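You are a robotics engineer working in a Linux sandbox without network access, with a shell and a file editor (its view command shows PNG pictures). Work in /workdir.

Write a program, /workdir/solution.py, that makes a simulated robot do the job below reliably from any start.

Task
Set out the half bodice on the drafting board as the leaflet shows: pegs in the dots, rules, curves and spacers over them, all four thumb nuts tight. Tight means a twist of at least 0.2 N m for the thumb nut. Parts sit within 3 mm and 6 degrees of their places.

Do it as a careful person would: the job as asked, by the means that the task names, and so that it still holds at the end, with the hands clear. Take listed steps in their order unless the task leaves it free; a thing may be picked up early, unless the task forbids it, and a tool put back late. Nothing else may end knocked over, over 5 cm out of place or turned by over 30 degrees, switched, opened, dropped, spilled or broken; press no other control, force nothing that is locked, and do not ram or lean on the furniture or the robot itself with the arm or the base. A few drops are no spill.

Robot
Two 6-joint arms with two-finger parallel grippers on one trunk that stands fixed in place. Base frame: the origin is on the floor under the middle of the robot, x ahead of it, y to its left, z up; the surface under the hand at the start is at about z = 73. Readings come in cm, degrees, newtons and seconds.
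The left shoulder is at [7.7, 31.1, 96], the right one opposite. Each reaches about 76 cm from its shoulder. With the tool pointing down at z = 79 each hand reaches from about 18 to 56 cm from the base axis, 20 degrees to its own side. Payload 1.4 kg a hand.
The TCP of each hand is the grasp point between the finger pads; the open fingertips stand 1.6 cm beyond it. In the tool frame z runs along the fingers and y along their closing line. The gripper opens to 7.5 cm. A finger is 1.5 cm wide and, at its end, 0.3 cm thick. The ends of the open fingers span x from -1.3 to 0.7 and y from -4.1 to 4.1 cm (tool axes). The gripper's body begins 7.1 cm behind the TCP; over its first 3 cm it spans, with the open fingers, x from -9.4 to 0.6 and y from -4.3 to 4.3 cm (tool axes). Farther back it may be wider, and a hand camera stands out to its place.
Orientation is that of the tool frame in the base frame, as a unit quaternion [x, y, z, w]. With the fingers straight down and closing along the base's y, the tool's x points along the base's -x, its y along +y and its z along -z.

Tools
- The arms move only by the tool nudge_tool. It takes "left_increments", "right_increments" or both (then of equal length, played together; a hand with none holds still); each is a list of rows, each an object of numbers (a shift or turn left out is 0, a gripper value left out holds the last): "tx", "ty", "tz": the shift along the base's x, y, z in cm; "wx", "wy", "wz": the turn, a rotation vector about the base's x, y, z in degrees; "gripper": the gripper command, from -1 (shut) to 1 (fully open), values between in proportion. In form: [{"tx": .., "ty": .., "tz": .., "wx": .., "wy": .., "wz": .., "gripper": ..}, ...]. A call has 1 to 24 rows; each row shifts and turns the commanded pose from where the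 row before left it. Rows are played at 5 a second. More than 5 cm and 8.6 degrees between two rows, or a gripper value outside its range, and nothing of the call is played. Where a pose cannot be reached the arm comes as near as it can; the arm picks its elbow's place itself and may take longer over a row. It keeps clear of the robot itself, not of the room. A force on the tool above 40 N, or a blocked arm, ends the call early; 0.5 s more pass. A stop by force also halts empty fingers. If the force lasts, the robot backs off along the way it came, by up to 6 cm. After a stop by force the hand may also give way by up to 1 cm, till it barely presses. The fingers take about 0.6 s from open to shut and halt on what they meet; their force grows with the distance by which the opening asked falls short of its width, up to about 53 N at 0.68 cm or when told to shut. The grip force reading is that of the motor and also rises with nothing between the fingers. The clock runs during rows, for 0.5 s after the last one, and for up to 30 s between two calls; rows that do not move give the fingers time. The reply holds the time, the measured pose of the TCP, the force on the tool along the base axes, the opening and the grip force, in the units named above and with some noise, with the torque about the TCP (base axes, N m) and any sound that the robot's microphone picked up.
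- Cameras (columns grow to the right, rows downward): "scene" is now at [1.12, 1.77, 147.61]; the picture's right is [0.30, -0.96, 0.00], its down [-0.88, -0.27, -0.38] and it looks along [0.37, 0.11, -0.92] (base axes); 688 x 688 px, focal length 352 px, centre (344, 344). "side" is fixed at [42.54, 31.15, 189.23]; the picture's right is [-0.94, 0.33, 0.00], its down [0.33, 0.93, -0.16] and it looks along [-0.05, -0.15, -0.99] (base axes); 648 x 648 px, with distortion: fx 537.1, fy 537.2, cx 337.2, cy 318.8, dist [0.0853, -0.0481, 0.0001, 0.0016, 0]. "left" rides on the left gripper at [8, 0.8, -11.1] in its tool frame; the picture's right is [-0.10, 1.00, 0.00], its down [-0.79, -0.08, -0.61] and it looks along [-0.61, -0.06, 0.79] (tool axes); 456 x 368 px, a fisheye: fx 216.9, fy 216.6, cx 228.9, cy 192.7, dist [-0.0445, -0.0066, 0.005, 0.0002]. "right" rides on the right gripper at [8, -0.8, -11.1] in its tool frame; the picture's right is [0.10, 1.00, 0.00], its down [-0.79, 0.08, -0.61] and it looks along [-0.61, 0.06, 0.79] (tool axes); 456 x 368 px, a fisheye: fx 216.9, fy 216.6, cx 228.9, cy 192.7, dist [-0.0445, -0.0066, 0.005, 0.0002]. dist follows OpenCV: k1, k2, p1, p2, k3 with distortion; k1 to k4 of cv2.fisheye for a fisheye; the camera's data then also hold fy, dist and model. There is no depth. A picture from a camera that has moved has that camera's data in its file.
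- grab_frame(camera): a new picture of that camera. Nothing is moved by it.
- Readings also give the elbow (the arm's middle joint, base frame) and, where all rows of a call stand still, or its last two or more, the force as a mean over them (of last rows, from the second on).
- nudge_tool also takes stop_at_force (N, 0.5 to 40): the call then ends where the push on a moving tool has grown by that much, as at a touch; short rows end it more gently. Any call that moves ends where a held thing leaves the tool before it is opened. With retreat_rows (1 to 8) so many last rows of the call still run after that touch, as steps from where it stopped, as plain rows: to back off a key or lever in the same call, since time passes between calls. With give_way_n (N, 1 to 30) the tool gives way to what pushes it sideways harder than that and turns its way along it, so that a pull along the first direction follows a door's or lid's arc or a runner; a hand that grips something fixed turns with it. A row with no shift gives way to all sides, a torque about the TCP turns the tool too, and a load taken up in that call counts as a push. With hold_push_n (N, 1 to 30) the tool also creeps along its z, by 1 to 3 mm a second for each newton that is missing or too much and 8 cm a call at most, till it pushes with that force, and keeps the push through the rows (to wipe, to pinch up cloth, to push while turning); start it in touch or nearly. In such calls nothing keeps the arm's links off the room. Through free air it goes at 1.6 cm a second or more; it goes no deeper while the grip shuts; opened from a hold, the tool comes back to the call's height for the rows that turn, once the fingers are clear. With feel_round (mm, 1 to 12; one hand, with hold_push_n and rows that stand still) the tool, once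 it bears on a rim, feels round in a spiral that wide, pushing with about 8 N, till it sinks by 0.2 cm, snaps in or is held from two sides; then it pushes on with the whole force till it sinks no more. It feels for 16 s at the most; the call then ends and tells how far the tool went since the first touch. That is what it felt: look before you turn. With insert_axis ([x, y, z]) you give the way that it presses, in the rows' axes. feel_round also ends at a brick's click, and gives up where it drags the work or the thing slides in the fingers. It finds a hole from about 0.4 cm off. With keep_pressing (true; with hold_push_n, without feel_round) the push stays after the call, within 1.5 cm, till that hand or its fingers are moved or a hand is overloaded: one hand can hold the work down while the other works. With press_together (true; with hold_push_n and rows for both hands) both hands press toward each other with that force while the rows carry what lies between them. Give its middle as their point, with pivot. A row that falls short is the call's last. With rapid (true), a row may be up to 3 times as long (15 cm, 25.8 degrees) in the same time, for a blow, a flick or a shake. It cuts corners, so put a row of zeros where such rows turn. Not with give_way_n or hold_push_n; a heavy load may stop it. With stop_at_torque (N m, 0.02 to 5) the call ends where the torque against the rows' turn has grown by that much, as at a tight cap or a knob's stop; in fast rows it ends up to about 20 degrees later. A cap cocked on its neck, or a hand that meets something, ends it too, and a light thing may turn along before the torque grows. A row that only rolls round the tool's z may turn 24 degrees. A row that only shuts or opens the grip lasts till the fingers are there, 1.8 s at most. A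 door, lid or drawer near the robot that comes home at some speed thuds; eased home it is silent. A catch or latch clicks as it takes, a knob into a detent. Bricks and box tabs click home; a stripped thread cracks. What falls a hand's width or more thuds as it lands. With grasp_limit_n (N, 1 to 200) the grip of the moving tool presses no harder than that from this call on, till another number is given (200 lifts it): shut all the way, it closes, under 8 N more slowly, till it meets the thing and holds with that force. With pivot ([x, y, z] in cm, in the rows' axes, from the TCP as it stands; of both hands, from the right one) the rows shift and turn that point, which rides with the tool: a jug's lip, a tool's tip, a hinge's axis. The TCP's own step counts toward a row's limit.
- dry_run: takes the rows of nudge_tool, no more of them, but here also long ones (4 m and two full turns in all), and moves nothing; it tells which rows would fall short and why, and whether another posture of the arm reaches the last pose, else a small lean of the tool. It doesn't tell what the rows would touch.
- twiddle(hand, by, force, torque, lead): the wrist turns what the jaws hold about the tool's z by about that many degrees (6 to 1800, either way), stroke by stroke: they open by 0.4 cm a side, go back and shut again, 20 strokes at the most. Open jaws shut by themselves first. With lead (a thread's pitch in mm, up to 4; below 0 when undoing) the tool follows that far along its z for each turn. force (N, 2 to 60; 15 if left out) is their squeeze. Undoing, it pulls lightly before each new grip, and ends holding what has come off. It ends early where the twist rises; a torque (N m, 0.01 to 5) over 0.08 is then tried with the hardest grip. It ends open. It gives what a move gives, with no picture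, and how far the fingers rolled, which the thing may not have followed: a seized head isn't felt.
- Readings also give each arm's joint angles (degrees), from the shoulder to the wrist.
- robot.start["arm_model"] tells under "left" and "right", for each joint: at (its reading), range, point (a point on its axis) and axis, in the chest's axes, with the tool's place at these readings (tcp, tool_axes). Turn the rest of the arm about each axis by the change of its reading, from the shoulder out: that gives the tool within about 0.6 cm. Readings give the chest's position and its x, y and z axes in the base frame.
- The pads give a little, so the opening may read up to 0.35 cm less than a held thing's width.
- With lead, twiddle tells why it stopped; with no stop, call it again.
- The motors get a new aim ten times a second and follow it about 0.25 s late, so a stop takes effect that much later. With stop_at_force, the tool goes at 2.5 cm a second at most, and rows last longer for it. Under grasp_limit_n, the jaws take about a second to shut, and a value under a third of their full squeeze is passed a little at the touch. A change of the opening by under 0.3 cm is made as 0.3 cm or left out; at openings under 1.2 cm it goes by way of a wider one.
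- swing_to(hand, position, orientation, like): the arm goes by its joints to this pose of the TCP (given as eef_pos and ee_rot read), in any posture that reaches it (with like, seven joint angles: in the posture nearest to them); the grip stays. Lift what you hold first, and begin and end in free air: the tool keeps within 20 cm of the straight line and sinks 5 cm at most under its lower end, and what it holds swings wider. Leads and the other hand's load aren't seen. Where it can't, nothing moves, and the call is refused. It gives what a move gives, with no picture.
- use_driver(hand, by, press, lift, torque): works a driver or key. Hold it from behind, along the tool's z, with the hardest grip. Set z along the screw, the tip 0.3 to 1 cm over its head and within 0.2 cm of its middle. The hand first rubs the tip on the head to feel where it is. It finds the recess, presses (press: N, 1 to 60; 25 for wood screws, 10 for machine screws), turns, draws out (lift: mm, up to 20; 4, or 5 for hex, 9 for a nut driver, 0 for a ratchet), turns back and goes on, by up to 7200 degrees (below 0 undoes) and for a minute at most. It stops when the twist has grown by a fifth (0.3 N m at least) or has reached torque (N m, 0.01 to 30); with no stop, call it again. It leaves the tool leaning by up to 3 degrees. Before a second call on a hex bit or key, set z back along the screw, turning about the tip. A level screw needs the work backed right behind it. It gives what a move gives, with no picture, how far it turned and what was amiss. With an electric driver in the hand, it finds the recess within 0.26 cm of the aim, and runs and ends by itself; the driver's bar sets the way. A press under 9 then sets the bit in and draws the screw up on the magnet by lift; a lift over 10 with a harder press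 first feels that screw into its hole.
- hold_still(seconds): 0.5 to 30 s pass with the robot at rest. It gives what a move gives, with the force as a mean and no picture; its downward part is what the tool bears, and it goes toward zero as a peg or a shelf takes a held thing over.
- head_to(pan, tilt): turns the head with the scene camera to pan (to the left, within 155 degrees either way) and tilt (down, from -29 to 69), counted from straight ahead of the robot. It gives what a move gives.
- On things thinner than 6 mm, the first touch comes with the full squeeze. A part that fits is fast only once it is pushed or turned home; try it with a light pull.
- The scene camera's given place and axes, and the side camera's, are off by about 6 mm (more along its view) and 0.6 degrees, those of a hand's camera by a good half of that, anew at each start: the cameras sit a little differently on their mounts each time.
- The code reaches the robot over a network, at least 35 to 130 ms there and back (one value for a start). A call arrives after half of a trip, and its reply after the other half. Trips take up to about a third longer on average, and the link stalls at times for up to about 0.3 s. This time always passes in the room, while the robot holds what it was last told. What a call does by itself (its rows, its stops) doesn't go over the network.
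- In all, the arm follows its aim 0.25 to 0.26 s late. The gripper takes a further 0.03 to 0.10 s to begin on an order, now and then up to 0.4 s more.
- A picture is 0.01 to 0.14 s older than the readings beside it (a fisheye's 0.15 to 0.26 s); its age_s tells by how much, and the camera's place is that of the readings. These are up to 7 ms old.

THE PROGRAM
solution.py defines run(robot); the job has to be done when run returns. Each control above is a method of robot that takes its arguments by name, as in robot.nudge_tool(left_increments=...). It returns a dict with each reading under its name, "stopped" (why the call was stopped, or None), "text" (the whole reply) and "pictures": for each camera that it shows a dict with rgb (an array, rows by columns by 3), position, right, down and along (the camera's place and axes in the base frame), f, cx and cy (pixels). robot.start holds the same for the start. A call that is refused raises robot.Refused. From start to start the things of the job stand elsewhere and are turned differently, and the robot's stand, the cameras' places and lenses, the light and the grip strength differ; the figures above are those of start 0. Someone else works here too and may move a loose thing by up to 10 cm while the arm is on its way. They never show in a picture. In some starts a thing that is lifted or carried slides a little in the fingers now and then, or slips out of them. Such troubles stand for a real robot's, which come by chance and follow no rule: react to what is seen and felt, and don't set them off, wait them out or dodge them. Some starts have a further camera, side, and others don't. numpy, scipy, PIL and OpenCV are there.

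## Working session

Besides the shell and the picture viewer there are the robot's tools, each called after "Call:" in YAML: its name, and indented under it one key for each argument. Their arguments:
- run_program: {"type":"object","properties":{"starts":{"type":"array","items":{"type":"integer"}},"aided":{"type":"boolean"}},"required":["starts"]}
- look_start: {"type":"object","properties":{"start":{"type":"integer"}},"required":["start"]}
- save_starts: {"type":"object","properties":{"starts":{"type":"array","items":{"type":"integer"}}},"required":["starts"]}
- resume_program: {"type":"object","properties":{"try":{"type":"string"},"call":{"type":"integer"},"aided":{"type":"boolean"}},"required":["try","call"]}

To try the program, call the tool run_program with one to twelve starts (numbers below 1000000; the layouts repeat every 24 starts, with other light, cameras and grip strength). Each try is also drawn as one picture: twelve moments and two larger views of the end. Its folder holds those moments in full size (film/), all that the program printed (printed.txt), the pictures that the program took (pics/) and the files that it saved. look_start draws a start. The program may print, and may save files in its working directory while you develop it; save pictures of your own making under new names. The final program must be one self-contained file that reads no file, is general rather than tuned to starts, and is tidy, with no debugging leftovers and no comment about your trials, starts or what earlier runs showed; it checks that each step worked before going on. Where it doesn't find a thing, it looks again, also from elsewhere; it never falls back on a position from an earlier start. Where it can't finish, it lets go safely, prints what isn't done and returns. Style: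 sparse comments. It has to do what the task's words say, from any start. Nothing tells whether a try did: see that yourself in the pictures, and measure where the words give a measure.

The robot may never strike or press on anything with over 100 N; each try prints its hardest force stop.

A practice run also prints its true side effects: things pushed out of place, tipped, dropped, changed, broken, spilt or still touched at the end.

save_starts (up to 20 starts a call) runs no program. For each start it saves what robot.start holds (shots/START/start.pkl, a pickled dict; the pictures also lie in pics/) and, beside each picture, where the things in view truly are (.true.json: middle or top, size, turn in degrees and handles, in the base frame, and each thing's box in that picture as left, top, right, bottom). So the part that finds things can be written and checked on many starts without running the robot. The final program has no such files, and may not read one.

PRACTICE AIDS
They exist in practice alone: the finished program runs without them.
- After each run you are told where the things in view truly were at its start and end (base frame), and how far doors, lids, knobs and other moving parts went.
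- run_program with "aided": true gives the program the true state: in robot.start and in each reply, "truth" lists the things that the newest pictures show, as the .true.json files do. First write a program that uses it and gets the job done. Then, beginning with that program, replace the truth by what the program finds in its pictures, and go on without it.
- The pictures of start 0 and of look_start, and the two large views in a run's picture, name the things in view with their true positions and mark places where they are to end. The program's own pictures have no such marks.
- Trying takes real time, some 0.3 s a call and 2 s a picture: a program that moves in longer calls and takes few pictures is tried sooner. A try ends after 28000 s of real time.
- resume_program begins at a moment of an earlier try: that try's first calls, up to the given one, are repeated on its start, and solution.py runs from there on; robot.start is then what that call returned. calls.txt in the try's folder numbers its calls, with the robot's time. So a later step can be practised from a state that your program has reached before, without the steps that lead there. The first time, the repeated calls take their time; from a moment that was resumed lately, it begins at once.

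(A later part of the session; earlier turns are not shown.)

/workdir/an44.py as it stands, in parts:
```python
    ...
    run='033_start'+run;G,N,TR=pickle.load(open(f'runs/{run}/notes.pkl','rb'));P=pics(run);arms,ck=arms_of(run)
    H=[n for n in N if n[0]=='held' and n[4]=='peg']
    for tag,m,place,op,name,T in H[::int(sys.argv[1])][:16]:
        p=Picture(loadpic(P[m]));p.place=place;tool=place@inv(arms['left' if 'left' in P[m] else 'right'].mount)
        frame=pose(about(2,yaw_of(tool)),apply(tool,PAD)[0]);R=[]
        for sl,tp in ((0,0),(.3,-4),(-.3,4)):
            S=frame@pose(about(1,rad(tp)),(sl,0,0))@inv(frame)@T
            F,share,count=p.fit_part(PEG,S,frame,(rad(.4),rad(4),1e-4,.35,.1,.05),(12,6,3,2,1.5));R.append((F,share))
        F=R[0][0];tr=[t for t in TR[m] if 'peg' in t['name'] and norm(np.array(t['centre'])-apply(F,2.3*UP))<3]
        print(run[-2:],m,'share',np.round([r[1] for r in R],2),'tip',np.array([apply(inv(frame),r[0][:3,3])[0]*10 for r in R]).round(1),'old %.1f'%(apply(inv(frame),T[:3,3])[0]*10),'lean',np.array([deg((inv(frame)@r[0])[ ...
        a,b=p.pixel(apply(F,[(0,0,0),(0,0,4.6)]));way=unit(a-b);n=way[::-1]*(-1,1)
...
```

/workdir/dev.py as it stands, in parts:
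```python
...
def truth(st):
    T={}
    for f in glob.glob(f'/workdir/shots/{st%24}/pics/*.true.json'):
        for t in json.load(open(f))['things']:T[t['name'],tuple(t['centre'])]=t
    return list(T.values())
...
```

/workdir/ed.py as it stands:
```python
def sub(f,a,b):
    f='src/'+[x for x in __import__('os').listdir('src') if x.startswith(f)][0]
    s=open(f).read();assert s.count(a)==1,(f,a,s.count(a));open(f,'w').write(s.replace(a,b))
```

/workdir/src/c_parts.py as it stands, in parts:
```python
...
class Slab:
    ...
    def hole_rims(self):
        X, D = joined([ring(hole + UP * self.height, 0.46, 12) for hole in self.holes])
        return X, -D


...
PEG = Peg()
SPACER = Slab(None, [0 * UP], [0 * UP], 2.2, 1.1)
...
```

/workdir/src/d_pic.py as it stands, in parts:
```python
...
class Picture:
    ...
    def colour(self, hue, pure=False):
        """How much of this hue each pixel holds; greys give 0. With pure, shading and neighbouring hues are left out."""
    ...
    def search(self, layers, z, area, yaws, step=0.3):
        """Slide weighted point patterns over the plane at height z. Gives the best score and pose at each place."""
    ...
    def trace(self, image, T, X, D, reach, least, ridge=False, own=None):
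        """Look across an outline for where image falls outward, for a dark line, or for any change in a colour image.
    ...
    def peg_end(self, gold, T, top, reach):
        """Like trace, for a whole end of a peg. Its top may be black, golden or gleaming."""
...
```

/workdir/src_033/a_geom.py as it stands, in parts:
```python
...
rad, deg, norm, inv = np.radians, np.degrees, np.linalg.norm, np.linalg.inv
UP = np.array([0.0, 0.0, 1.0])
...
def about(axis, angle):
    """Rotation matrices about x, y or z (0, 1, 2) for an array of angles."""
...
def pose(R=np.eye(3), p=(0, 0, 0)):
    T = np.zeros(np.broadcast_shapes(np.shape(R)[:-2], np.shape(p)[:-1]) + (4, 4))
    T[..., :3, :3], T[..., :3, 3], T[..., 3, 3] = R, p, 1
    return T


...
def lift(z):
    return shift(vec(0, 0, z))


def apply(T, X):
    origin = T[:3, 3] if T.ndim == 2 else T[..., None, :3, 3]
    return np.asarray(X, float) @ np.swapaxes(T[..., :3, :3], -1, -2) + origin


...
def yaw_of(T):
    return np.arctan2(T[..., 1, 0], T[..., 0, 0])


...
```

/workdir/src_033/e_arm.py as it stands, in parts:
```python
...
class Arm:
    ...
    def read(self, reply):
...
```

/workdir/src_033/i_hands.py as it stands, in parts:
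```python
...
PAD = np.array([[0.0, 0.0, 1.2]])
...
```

View /workdir/v/a.png

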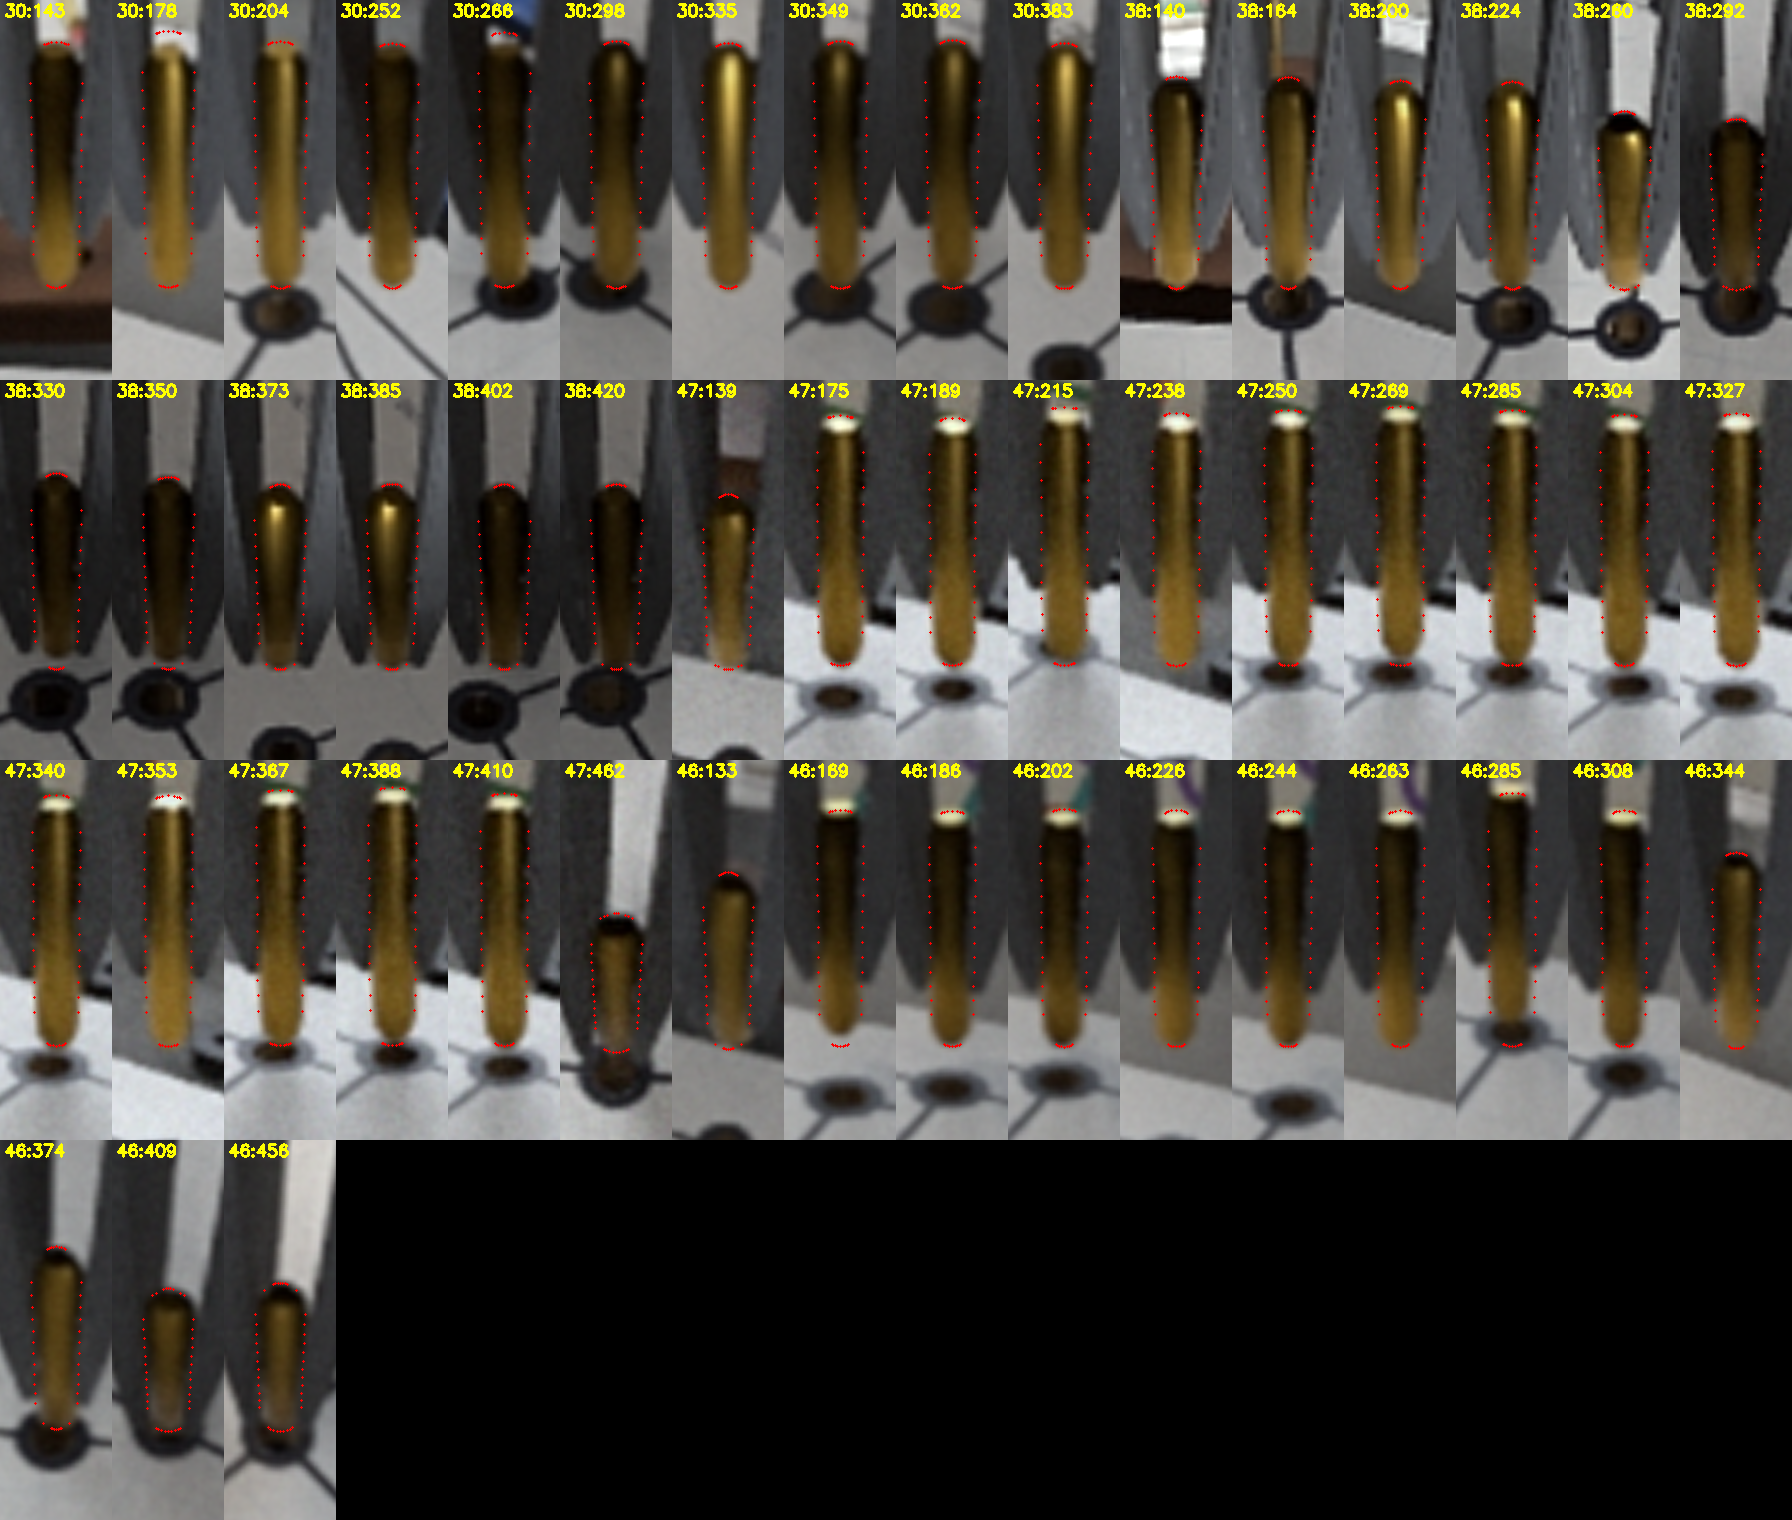

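```bash
cd /workdir && python3 - <<'EOF'
from dev import *
import re
for t in truth(6):
    if 'rack' in t['name'] or 'peg' in t['name']: print(t)
for d in sorted(glob.glob('runs/033_start*')):
    L=open(d+'/notes.txt').read()
    g=re.findall(r'grip (\w+) over (\S+)',L)
    print(d[-2:],'peg',[x for n,x in g if n=='peg'],'other',[x for n,x in g if n!='peg'])
for d in sorted(glob.glob('runs/033_start*')):
    L=open(d+'/notes.txt').read().split('PLAN ')
    o=[]
    for b in L:
        if not b.startswith('the peg'): continue
        tilt=re.search(r'tilt (\S+)',b)[1];dips=re.findall(r' dip (\S+)',b);dn=re.findall(r' down (\S+) \[\s*(\S+)',b)
        o.append('T%d %s'%(float(tilt),('x%s z%s'%dn[-1][::-1]) if len(dips)==1 else 'miss '+dips[0]))
    print(d[-2:],' | '.join(o))
EOF
```

```text
{'name': 'brass peg', 'centre': [58.3, 33.6, 75.8], 'size': [0.8, 0.8, 4.6], 'yaw': 85.0, 'tilt': 0, 'foot_top_z': [73.5, 78.1]}
{'name': 'brass peg', 'centre': [57.9, 29.6, 75.8], 'size': [0.8, 0.8, 4.6], 'yaw': 85.0, 'tilt': 0, 'foot_top_z': [73.5, 78.1]}
{'name': 'brass peg', 'centre': [57.6, 25.6, 75.8], 'size': [0.8, 0.8, 4.6], 'yaw': 85.0, 'tilt': 0, 'foot_top_z': [73.5, 78.1], 'box': [111, 219, 120, 233]}
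{'name': 'brass peg', 'centre': [57.3, 21.6, 75.8], 'size': [0.8, 0.8, 4.6], 'yaw': 85.0, 'tilt': 0, 'foot_top_z': [73.5, 78.1], 'box': [99, 219, 106, 233]}
{'name': 'brass peg', 'centre': [57.0, 17.6, 75.8], 'size': [0.8, 0.8, 4.6], 'yaw': 85.0, 'tilt': 0, 'foot_top_z': [73.5, 78.1], 'box': [86, 219, 93, 231]}
30 peg ['-0.28', '-0.13', '-0.29', '-0.22', '-0.29'] other ['-0.03', '0.03', '-0.01', '-0.08', '-0.14', '-0.15', '0.09', '0.07', '0.14', '-0.07', '-0.00']
34 peg ['-0.28', '-0.30', '-0.30', '-0.29', '-0.25'] other ['-0.15', '-0.02', '-0.05', '-0.12', '-0.15', '-0.12', '-0.08', '-0.05', '-0.00', '-0.08', '-0.03', '-0.03']
37 peg ['-0.37', '-0.36', '-0.35', '-0.36', '-0.37'] other ['-0.05', '-0.13', '-0.14', '-0.14', '-0.16', '-0.21', '-0.12', '-0.12', '-0.04', '-0.07', '-0.09', '-0.11', '-0.03', '-0.17']
38 peg ['-0.24', '-0.22', '-0.33', '-0.27', '-0.37'] other ['0.03', '-0.02', '-0.12', '-0.06', '-0.21', '-0.04', '-0.12', '-0.09', '-0.13', '-0.10', '0.14', '-0.04']
39 peg ['-0.36', '-0.36', '-0.28', '-0.23', '-0.21'] other ['-0.07', '-0.05', '-0.09', '-0.15', '-0.14', '-0.15', '-0.19', '-0.03', '-0.04', '-0.04', '0.09', '-0.17', '-0.04', '-0.13', '-0.03']
40 peg ['-0.27', '-0.26', '-0.33', '-0.30', '-0.30'] other ['-0.03', '-0.07', '-0.06', '-0.11', '-0.16', '-0.15', '-0.23', '-0.06', '-0.07', '0.06', '-0.08', '-0.00']
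41 peg ['-0.28', '-0.20', '-0.30', '-0.21', '-0.33'] other ['-0.09', '0.03', '-0.06', '-0.16', '-0.10', '-0.13', '-0.15', '-0.00', '-0.06', '0.13', '-0.08', '0.06']
42 peg ['-0.37', '-0.33', '-0.23', '-0.21', '-0.33'] other ['-0.05', '-0.13', '-0.12', '-0.26', '-0.16', '-0.09', '-0.15', '-0.12', '-0.12', '0.07', '-0.06', '-0.02', '-0.11', '-0.04']
44 peg ['-0.29', '-0.31', '-0.28', '-0.26', '-0.28'] other ['-0.11', '-0.04', '-0.06', '-0.04', '-0.22', '-0.05', '-0.10', '-0.02', '-0.01', '0.11', '-0.06']
45 peg ['-0.27', '-0.15', '-0.27', '-0.21', '-0.29'] other ['0.00', '-0.00', '-0.06', '-0.10', '-0.03', '-0.03', '0.07', '-0.02', '0.06', '0.06', '-0.11', '-0.04']
46 peg ['-0.15', '-0.28', '0', '-0.18', '-0.27', '-0.29'] other ['-0.11', '-0.13', '-0.03']
47 peg ['-0.30', '-0.35', '-0.28', '-0.17', '-0.29'] other ['0.03', '-0.10', '-0.01', '-0.04', '-0.18', '-0.15', '-0.05', '-0.03', '-0.06']
30 T20 x1.63 z0.06 | T20 miss 0.29 | T20 miss 0.15 | T20 miss 0.16 | T20 miss 0.19
34 T0 x0.83 z0.00 | T0 x1.45 z-0.03 | T0 miss 0.19 | T0 miss 0.22 | T10 x-0.84 z0.02
37 T20 x1.32 z0.04 | T20 x2.99 z0.50 | T20 x0.5 z0.04 | T0 x1.47 z0.05 | T20 miss 0.21
38 T10 miss 0.23 | T10 miss 0.30 | T0 miss 0.24 | T0 x0.47 z-0.01 | T10 miss 0.21
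39 T0 x1.53 z-0.03 | T0 x1. z-0.02 | T20 miss 0.22 | T20 miss 0.20 | T20 x0.67 z0.03
40 T0 x1.8 z-0.05 | T0 x1.75 z0.02 | T0 x0.95 z-0.02 | T0 x1.38 z0.01 | T0 x1.9 z0.02
41 T0 miss 0.22 | T0 miss 0.33 | T0 x1.42 z0.01 | T0 x1.29 z-0.02 | T0 x-2.51 z-0.05
42 T0 x1.06 z0.02 | T0 x0.97 z0.02 | T0 miss 0.19 | T0 x1.63 z0.00 | T0 miss 0.19
44 T10 miss 0.23 | T10 miss 0.28 | T0 miss 0.21 | T0 miss 0.16 | T10 x-2.61 z0.27
45 T0 x0.8 z-0.02 | T0 x2.09 z-0.01 | T0 miss 0.21 | T0 miss 0.24 | T0 x1.38 z-0.01
46 T0 x-0.29 z-0.00 | T35 miss 0.31 | T10 x0.89 z-0.18 | T0 x0.68 z-0.00 | T10 x-0.08 z-0.06 | T10 x-0.13 z-0.04
47 T0 x0.75 z0.04 | T35 miss 0.30 | T10 miss 0.17 | T20 miss 0.14 | T42 miss 0.13
```

```bash
cd /workdir && cat > e1.py <<'EOF'
from ed import sub
sub('c','RACK_TOP = 75.0','RACK_TOP = 74.8')
sub('d','''        own = None if shape is SPACER else self.colour(shape.hue, True)
''','''        own = None if shape is SPACER else self.colour(shape.hue, True)
        tops = [top for top in (0, 1) if shape is PEG and (top or start[2, 3] > floor)]
        ends = [self.peg_end(np.minimum(own / 0.3, 1), start, top, reaches[0]) for top in tops]
''')
sub('d','''                found = [self.trace(own, T, X, D, min(reach, 6), (0.04, 0.25))]
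            else:
                found = [self.trace(self.rgb, T, X, D, reach, (10, 0), own=own)]
            if shape is PEG:
                found += [self.peg_end(np.minimum(own / 0.3, 1), T, top, reach) for top in (0, 1) if top or T[2, 3] > floor]
            elif reach <= 3:
                found.append(self.trace(self.rgb, T, *shape.hole_rims(), reach, (12, 0)))
            return found
''','''                return [self.trace(own, T, X, D, min(reach, 6), (0.04, 0.25))] + ends
            holes = [] if shape is PEG else [self.trace(self.rgb, T, *shape.hole_rims(), reach, (12, 0))]
            return [self.trace(self.rgb, T, X, D, reach, (10, 0), own=own)] + holes + ends
''')
EOF
python3 e1.py && python3 - <<'EOF'
s=open('/workdir/an44.py').read()
s=s.replace("H=[n for n in N if n[0]=='held' and n[4]=='peg']","""L=open(f'runs/{run}/notes.txt').read();ok=set();import re
    for b in L.split('PLAN ')[1:]: ok|=set(list(map(int,re.findall(r'held #(\\d+) peg',b.split(' dip ')[0])))[:3])
    H=[n for n in N if n[0]=='held' and n[4]=='peg' and n[1] in ok]""")
s=s.replace("frame=pose(about(2,yaw_of(tool)),apply(tool,PAD)[0]);R=[]","T=lift(.2)@T;frame=pose(about(2,yaw_of(tool)),apply(T,1.8*UP));R=[];base=pose(about(2,yaw_of(tool)),apply(tool,PAD)[0])")
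s=s.replace("apply(inv(frame),","apply(inv(base),").replace(".35,.1,.05",".35,.1,.02").replace('[:16]','[:15]')
open('/workdir/an44.py','w').write(s)
EOF
python3 an44.py 1 30 38 47 46 44
```

```text
30 143 share [0.76 0.76 0.76] tip [ 0.3  4.  -0.1] old -2.3 lean [-0.9 -6.5 -1.1] old -1.4 [1]
30 145 share [0.6  0.79 0.6 ] tip [-6.8  2.1 -9.8] old -4.0 lean [  0.4 -11.7   4.2] old 1.1 [2]
30 150 share [0.76 0.52 0.74] tip [ 0.1  2.3 -0.2] old -2.6 lean [ 1.3 -1.6  0.5] old 0.3 [2]
30 178 share [0.79 0.76 0.64] tip [ 3.2  3.5 -4.1] old 0.6 lean [-6.8 -7.   2.6] old -0.9 [1]
30 180 share [0.79 0.81 0.79] tip [2.1 2.2 1.9] old -0.3 lean [2.3 1.1 1.9] old 0.9 [1]
30 187 share [0.76 0.76 0.62] tip [ 4.4  4.4 -2.9] old -0.6 lean [-1.8 -1.9  7.6] old 0.4 [0]
30 252 share [0.69 0.71 0.71] tip [ 0.4  0.2 -0. ] old -2.0 lean [0.4 0.2 0.4] old -0.0 [0]
30 254 share [0.74 0.64 0.6 ] tip [ 1.1  1.4 -6.5] old -1.8 lean [-6.  -5.7  3.9] old 0.0 [1]
30 259 share [0.5  0.71 0.57] tip [ 0.8  1.3 -8.5] old -1.9 lean [-0.4 -4.9  3.5] old 0.4 [1]
30 296 share [0.79 0.83 0.76] tip [2.2 2.1 2. ] old -0.2 lean [0.9 0.6 0.7] old 0.2 [1]
30 298 share [0.76 0.74 0.74] tip [3.  8.3 2.6] old 0.5 lean [ 0.5 -7.1  0.5] old -0.4 [1]
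30 305 share [0.57 0.57 0.74] tip [1.  4.3 2.4] old -0.0 lean [ 3.  -1.2  0.7] old 0.4 [1]
30 335 share [0.76 0.79 0.74] tip [2.3 2.2 2. ] old -0.1 lean [0.5 0.2 0.6] old -0.2 [0]
30 337 share [0.52 0.38 0.71] tip [1.4 4.8 2.5] old 0.2 lean [ 2.1 -2.5  0.4] old 0.1 [0]
30 342 share [0.69 0.64 0.71] tip [2.9 2.9 2.6] old 0.1 lean [-0.5 -2.  -0.1] old -0.0 [0]
38 140 share [0.71 0.74 0.71] tip [2.1 1.8 1.7] old 0.1 lean [-1.6 -1.3 -1.4] old -1.1 [0]
38 142 share [0.74 0.74 0.67] tip [1.4 1.2 1.1] old -0.7 lean [0.7 0.6 0.6] old 0.8 [2]
38 151 share [0.69 0.71 0.69] tip [2.  1.7 1.6] old -0.5 lean [-0.4 -0.2 -0.5] old 0.3 [1]
38 200 share [0.81 0.88 0.81] tip [-0.8 -0.7 -1.1] old -2.6 lean [-0.7 -1.2 -0.9] old -0.8 [0]
38 202 share [0.86 0.88 0.86] tip [-1.4 -0.9 -1.7] old -3.4 lean [1.3 0.6 1.3] old 1.2 [2]
38 215 share [0.88 0.86 0.86] tip [-1.4 -1.4 -1.6] old -3.3 lean [1.1 0.9 1.1] old 1.0 [1]
38 251 share [0.71 0.67 0.86] tip [0.4 0.8 0.5] old -1.0 lean [-0.9 -1.4 -1.3] old -0.3 [0]
38 253 share [0.88 0.74 0.9 ] tip [0.4 0.3 0.3] old -1.1 lean [ 0.1  0.1 -0.3] old 1.1 [1]
38 255 share [0.83 0.74 0.9 ] tip [0.2 0.3 0.1] old -1.2 lean [0.6 0.4 0.3] old 1.6 [1]
38 290 share [0.9  0.9  0.86] tip [-1.6 -1.5 -1.8] old -1.5 lean [1.5 1.3 1.5] old 0.0 [2]
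38 292 share [0.74 0.74 0.74] tip [-1.7 -1.8 -1.8] old -2.1 lean [2.4 2.3 2.4] old 1.4 [3]
38 321 share [0.71 0.48 0.74] tip [-6.6  1.8 -6.5] old -1.4 lean [ 6.9 -3.7  7. ] old -0.1 [7]
38 323 share [0.76 0.76 0.79] tip [-5.2 -5.4 -5.1] old -3.0 lean [5.2 4.8 5.5] old 0.2 [7]
38 325 share [0.76 0.5  0.74] tip [-6.   2.3 -5.8] old -0.4 lean [ 6.5 -4.2  6.2] old 0.2 [7]
47 139 share [0.81 0.86 0.79] tip [ 0.1 -0.1 -0.3] old -1.7 lean [-1.  -0.8 -0.7] old 0.1 [0]
47 141 share [0.81 0.83 0.79] tip [-0. -0. -0.] old -1.6 lean [-0.6 -0.7 -0.9] old 0.2 [0]
47 163 share [0.69 0.69 0.9 ] tip [1.4 1.5 1.3] old 3.7 lean [ 0.3 -1.9  6.2] old -0.2 [6]
47 165 share [0.98 0.95 0.93] tip [1.3 1.1 1. ] old 3.7 lean [1.  0.5 6.4] old 0.2 [7]
47 175 share [0.86 0.86 0.88] tip [1.  0.8 1.4] old 2.4 lean [4.3 3.  8. ] old 0.7 [7]
47 449 share [0.83 0.81 0.83] tip [-3.3 -3.4 -3.3] old -3.8 lean [ 0.4  0.6 -0.1] old 0.7 [1]
47 451 share [0.64 0.67 0.67] tip [-3.3 -3.6 -3.5] old -3.8 lean [1.2 1.6 1. ] old 1.3 [1]
47 462 share [0.76 0.67 0.74] tip [-3.3  5.8 -3.3] old -3.8 lean [  1.2 -10.3   1. ] old 1.4 [2]
47 493 share [0.88 0.83 0.88] tip [-5.5 -5.6 -5.5] old -5.1 lean [0.6 0.6 0.6] old -0.8 [1]
47 495 share [0.64 0.74 0.74] tip [-7.8 -4.8 -8. ] old -7.5 lean [4.9 0.7 5.2] old 2.9 [2]
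47 500 share [0.67 0.81 0.81] tip [-5.3 -5.3 -9.4] old -7.3 lean [0.8 0.9 7.1] old 2.5 [1]
47 550 share [0.69 0.64 0.45] tip [-0.5  0.2 -8.7] old -5.0 lean [ 0.8 -3.2  4.4] old 0.4 [7]
47 552 share [0.52 0.81 0.52] tip [-4.9  4.7 -8.6] old -4.1 lean [0.2 3.9 3.9] old -0.1 [6]
47 555 share [0.62 0.43 0.5 ] tip [ 0.7 -1.4 -9.7] old -4.7 lean [ 3.6 -3.2  4.6] old 0.5 [7]
46 133 share [0.81 0.83 0.79] tip [1.4 1.1 1.6] old -0.5 lean [-1.7 -1.5 -2.5] old -0.6 [0]
46 135 share [0.74 0.71 0.69] tip [0.3 0.2 0.1] old -1.4 lean [5.5 5.2 5.9] old 1.9 [2]
46 145 share [0.81 0.81 0.76] tip [0.7 0.7 0.6] old -0.6 lean [4.3 4.1 4.4] old 1.3 [1]
46 167 share [0.55 0.48 0.55] tip [-4.2  7.4 -4.3] old 2.2 lean [ 4.1 -0.1  6.3] old 0.1 [7]
46 169 share [0.5  0.38 0.5 ] tip [-4.4  7.9 -4.5] old 2.2 lean [ 3.3 -0.3  6.1] old 0.4 [8]
46 175 share [0.45 0.43 0.45] tip [-4.4  7.4 -4.4] old 2.1 lean [4.7 0.9 7. ] old 0.7 [8]
46 344 share [0.79 0.74 0.79] tip [1.7 1.6 1.2] old -0.2 lean [0.4 0.3 0.8] old 0.7 [0]
46 346 share [0.76 0.74 0.76] tip [2.4 2.1 1.8] old 0.0 lean [-0.3 -0.2 -0. ] old 0.4 [0]
46 369 share [0.79 0.81 0.76] tip [1.7 1.5 1.4] old -0.1 lean [-2.4 -2.1 -2.3] old -0.8 [2]
46 371 share [0.74 0.71 0.76] tip [1.6 1.5 1.4] old -0.1 lean [-1.1 -0.9 -1.2] old 0.9 [1]
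46 374 share [0.71 0.76 0.74] tip [1.7 1.6 1.4] old -0.1 lean [-1.1 -1.1 -1.2] old 1.8 [1]
46 404 share [0.81 0.83 0.81] tip [-2.7 -2.6 -2.7] old -3.3 lean [-0.1 -0.3 -0.5] old -0.0 [0]
46 406 share [0.76 0.71 0.76] tip [-2.3  0.2 -2.8] old -3.0 lean [-0.1 -3.4 -0.1] old -0.0 [0]
46 409 share [0.86 0.83 0.81] tip [-1.6 -0.9 -1.9] old -2.8 lean [-0.9 -1.8 -1.2] old 0.1 [1]
46 441 share [0.76 0.76 0.76] tip [-1.1 -1.2 -1. ] old -2.1 lean [-3.  -2.7 -3.9] old -0.6 [3]
44 124 share [0.69 0.71 0.69] tip [0.2 0.2 0.1] old -1.7 lean [-0.6 -1.  -1. ] old -0.6 [0]
44 126 share [0.64 0.71 0.69] tip [-1.9  1.9 -1.4] old -3.1 lean [ 2.8 -2.1  1.8] old 1.8 [2]
44 133 share [0.45 0.81 0.69] tip [-0.9  8.2 -0. ] old -2.1 lean [  1.5 -10.4   0.1] old 0.7 [1]
44 192 share [0.95 1.   0.93] tip [1.  0.8 0.7] old -0.9 lean [0.6 0.6 0.5] old -0.2 [1]
44 194 share [0.81 0.79 0.79] tip [2.  9.4 1.7] old 0.1 lean [ -0.1 -10.1  -0.2] old -0.2 [0]
44 206 share [0.81 0.6  0.81] tip [0.4 2.4 0.1] old -1.5 lean [ 2.  -0.8  1.9] old 1.2 [1]
44 276 share [0.74 0.79 0.76] tip [0.4 0.4 0.5] old -1.1 lean [ 0.1 -0.  -0.4] old 0.5 [0]
44 278 share [0.76 0.79 0.81] tip [0.4 0.5 0.5] old -0.8 lean [0.7 0.2 0.1] old 0.6 [1]
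44 280 share [0.74 0.74 0.81] tip [ 0.  -0.   0.3] old -0.8 lean [1.2 1.  0.5] old 0.7 [1]
44 313 share [0.79 0.74 0.79] tip [0.9 1.  0.6] old -0.5 lean [-0.4 -0.8 -0.2] old -0.0 [0]
44 315 share [0.81 0.79 0.81] tip [1.1 1.2 1. ] old -0.3 lean [-0.2 -0.6 -0.3] old 0.2 [1]
44 318 share [0.79 0.81 0.81] tip [0.5 0.  0.5] old -1.0 lean [1.2 1.6 0.9] old 1.8 [1]
44 371 share [0.76 0.57 0.69] tip [-4.3  3.7 -4.3] old -1.1 lean [ 6.4 -3.7  6.5] old 0.1 [7]
44 373 share [0.69 0.71 0.6 ] tip [ 4.5  4.6 -2.3] old -1.0 lean [-4.6 -4.4  4.2] old 0.3 [7]
44 376 share [0.83 0.6  0.67] tip [-4.9  2.8 -4.9] old -1.6 lean [ 8.2 -1.5  8.1] old 1.4 [8]
```

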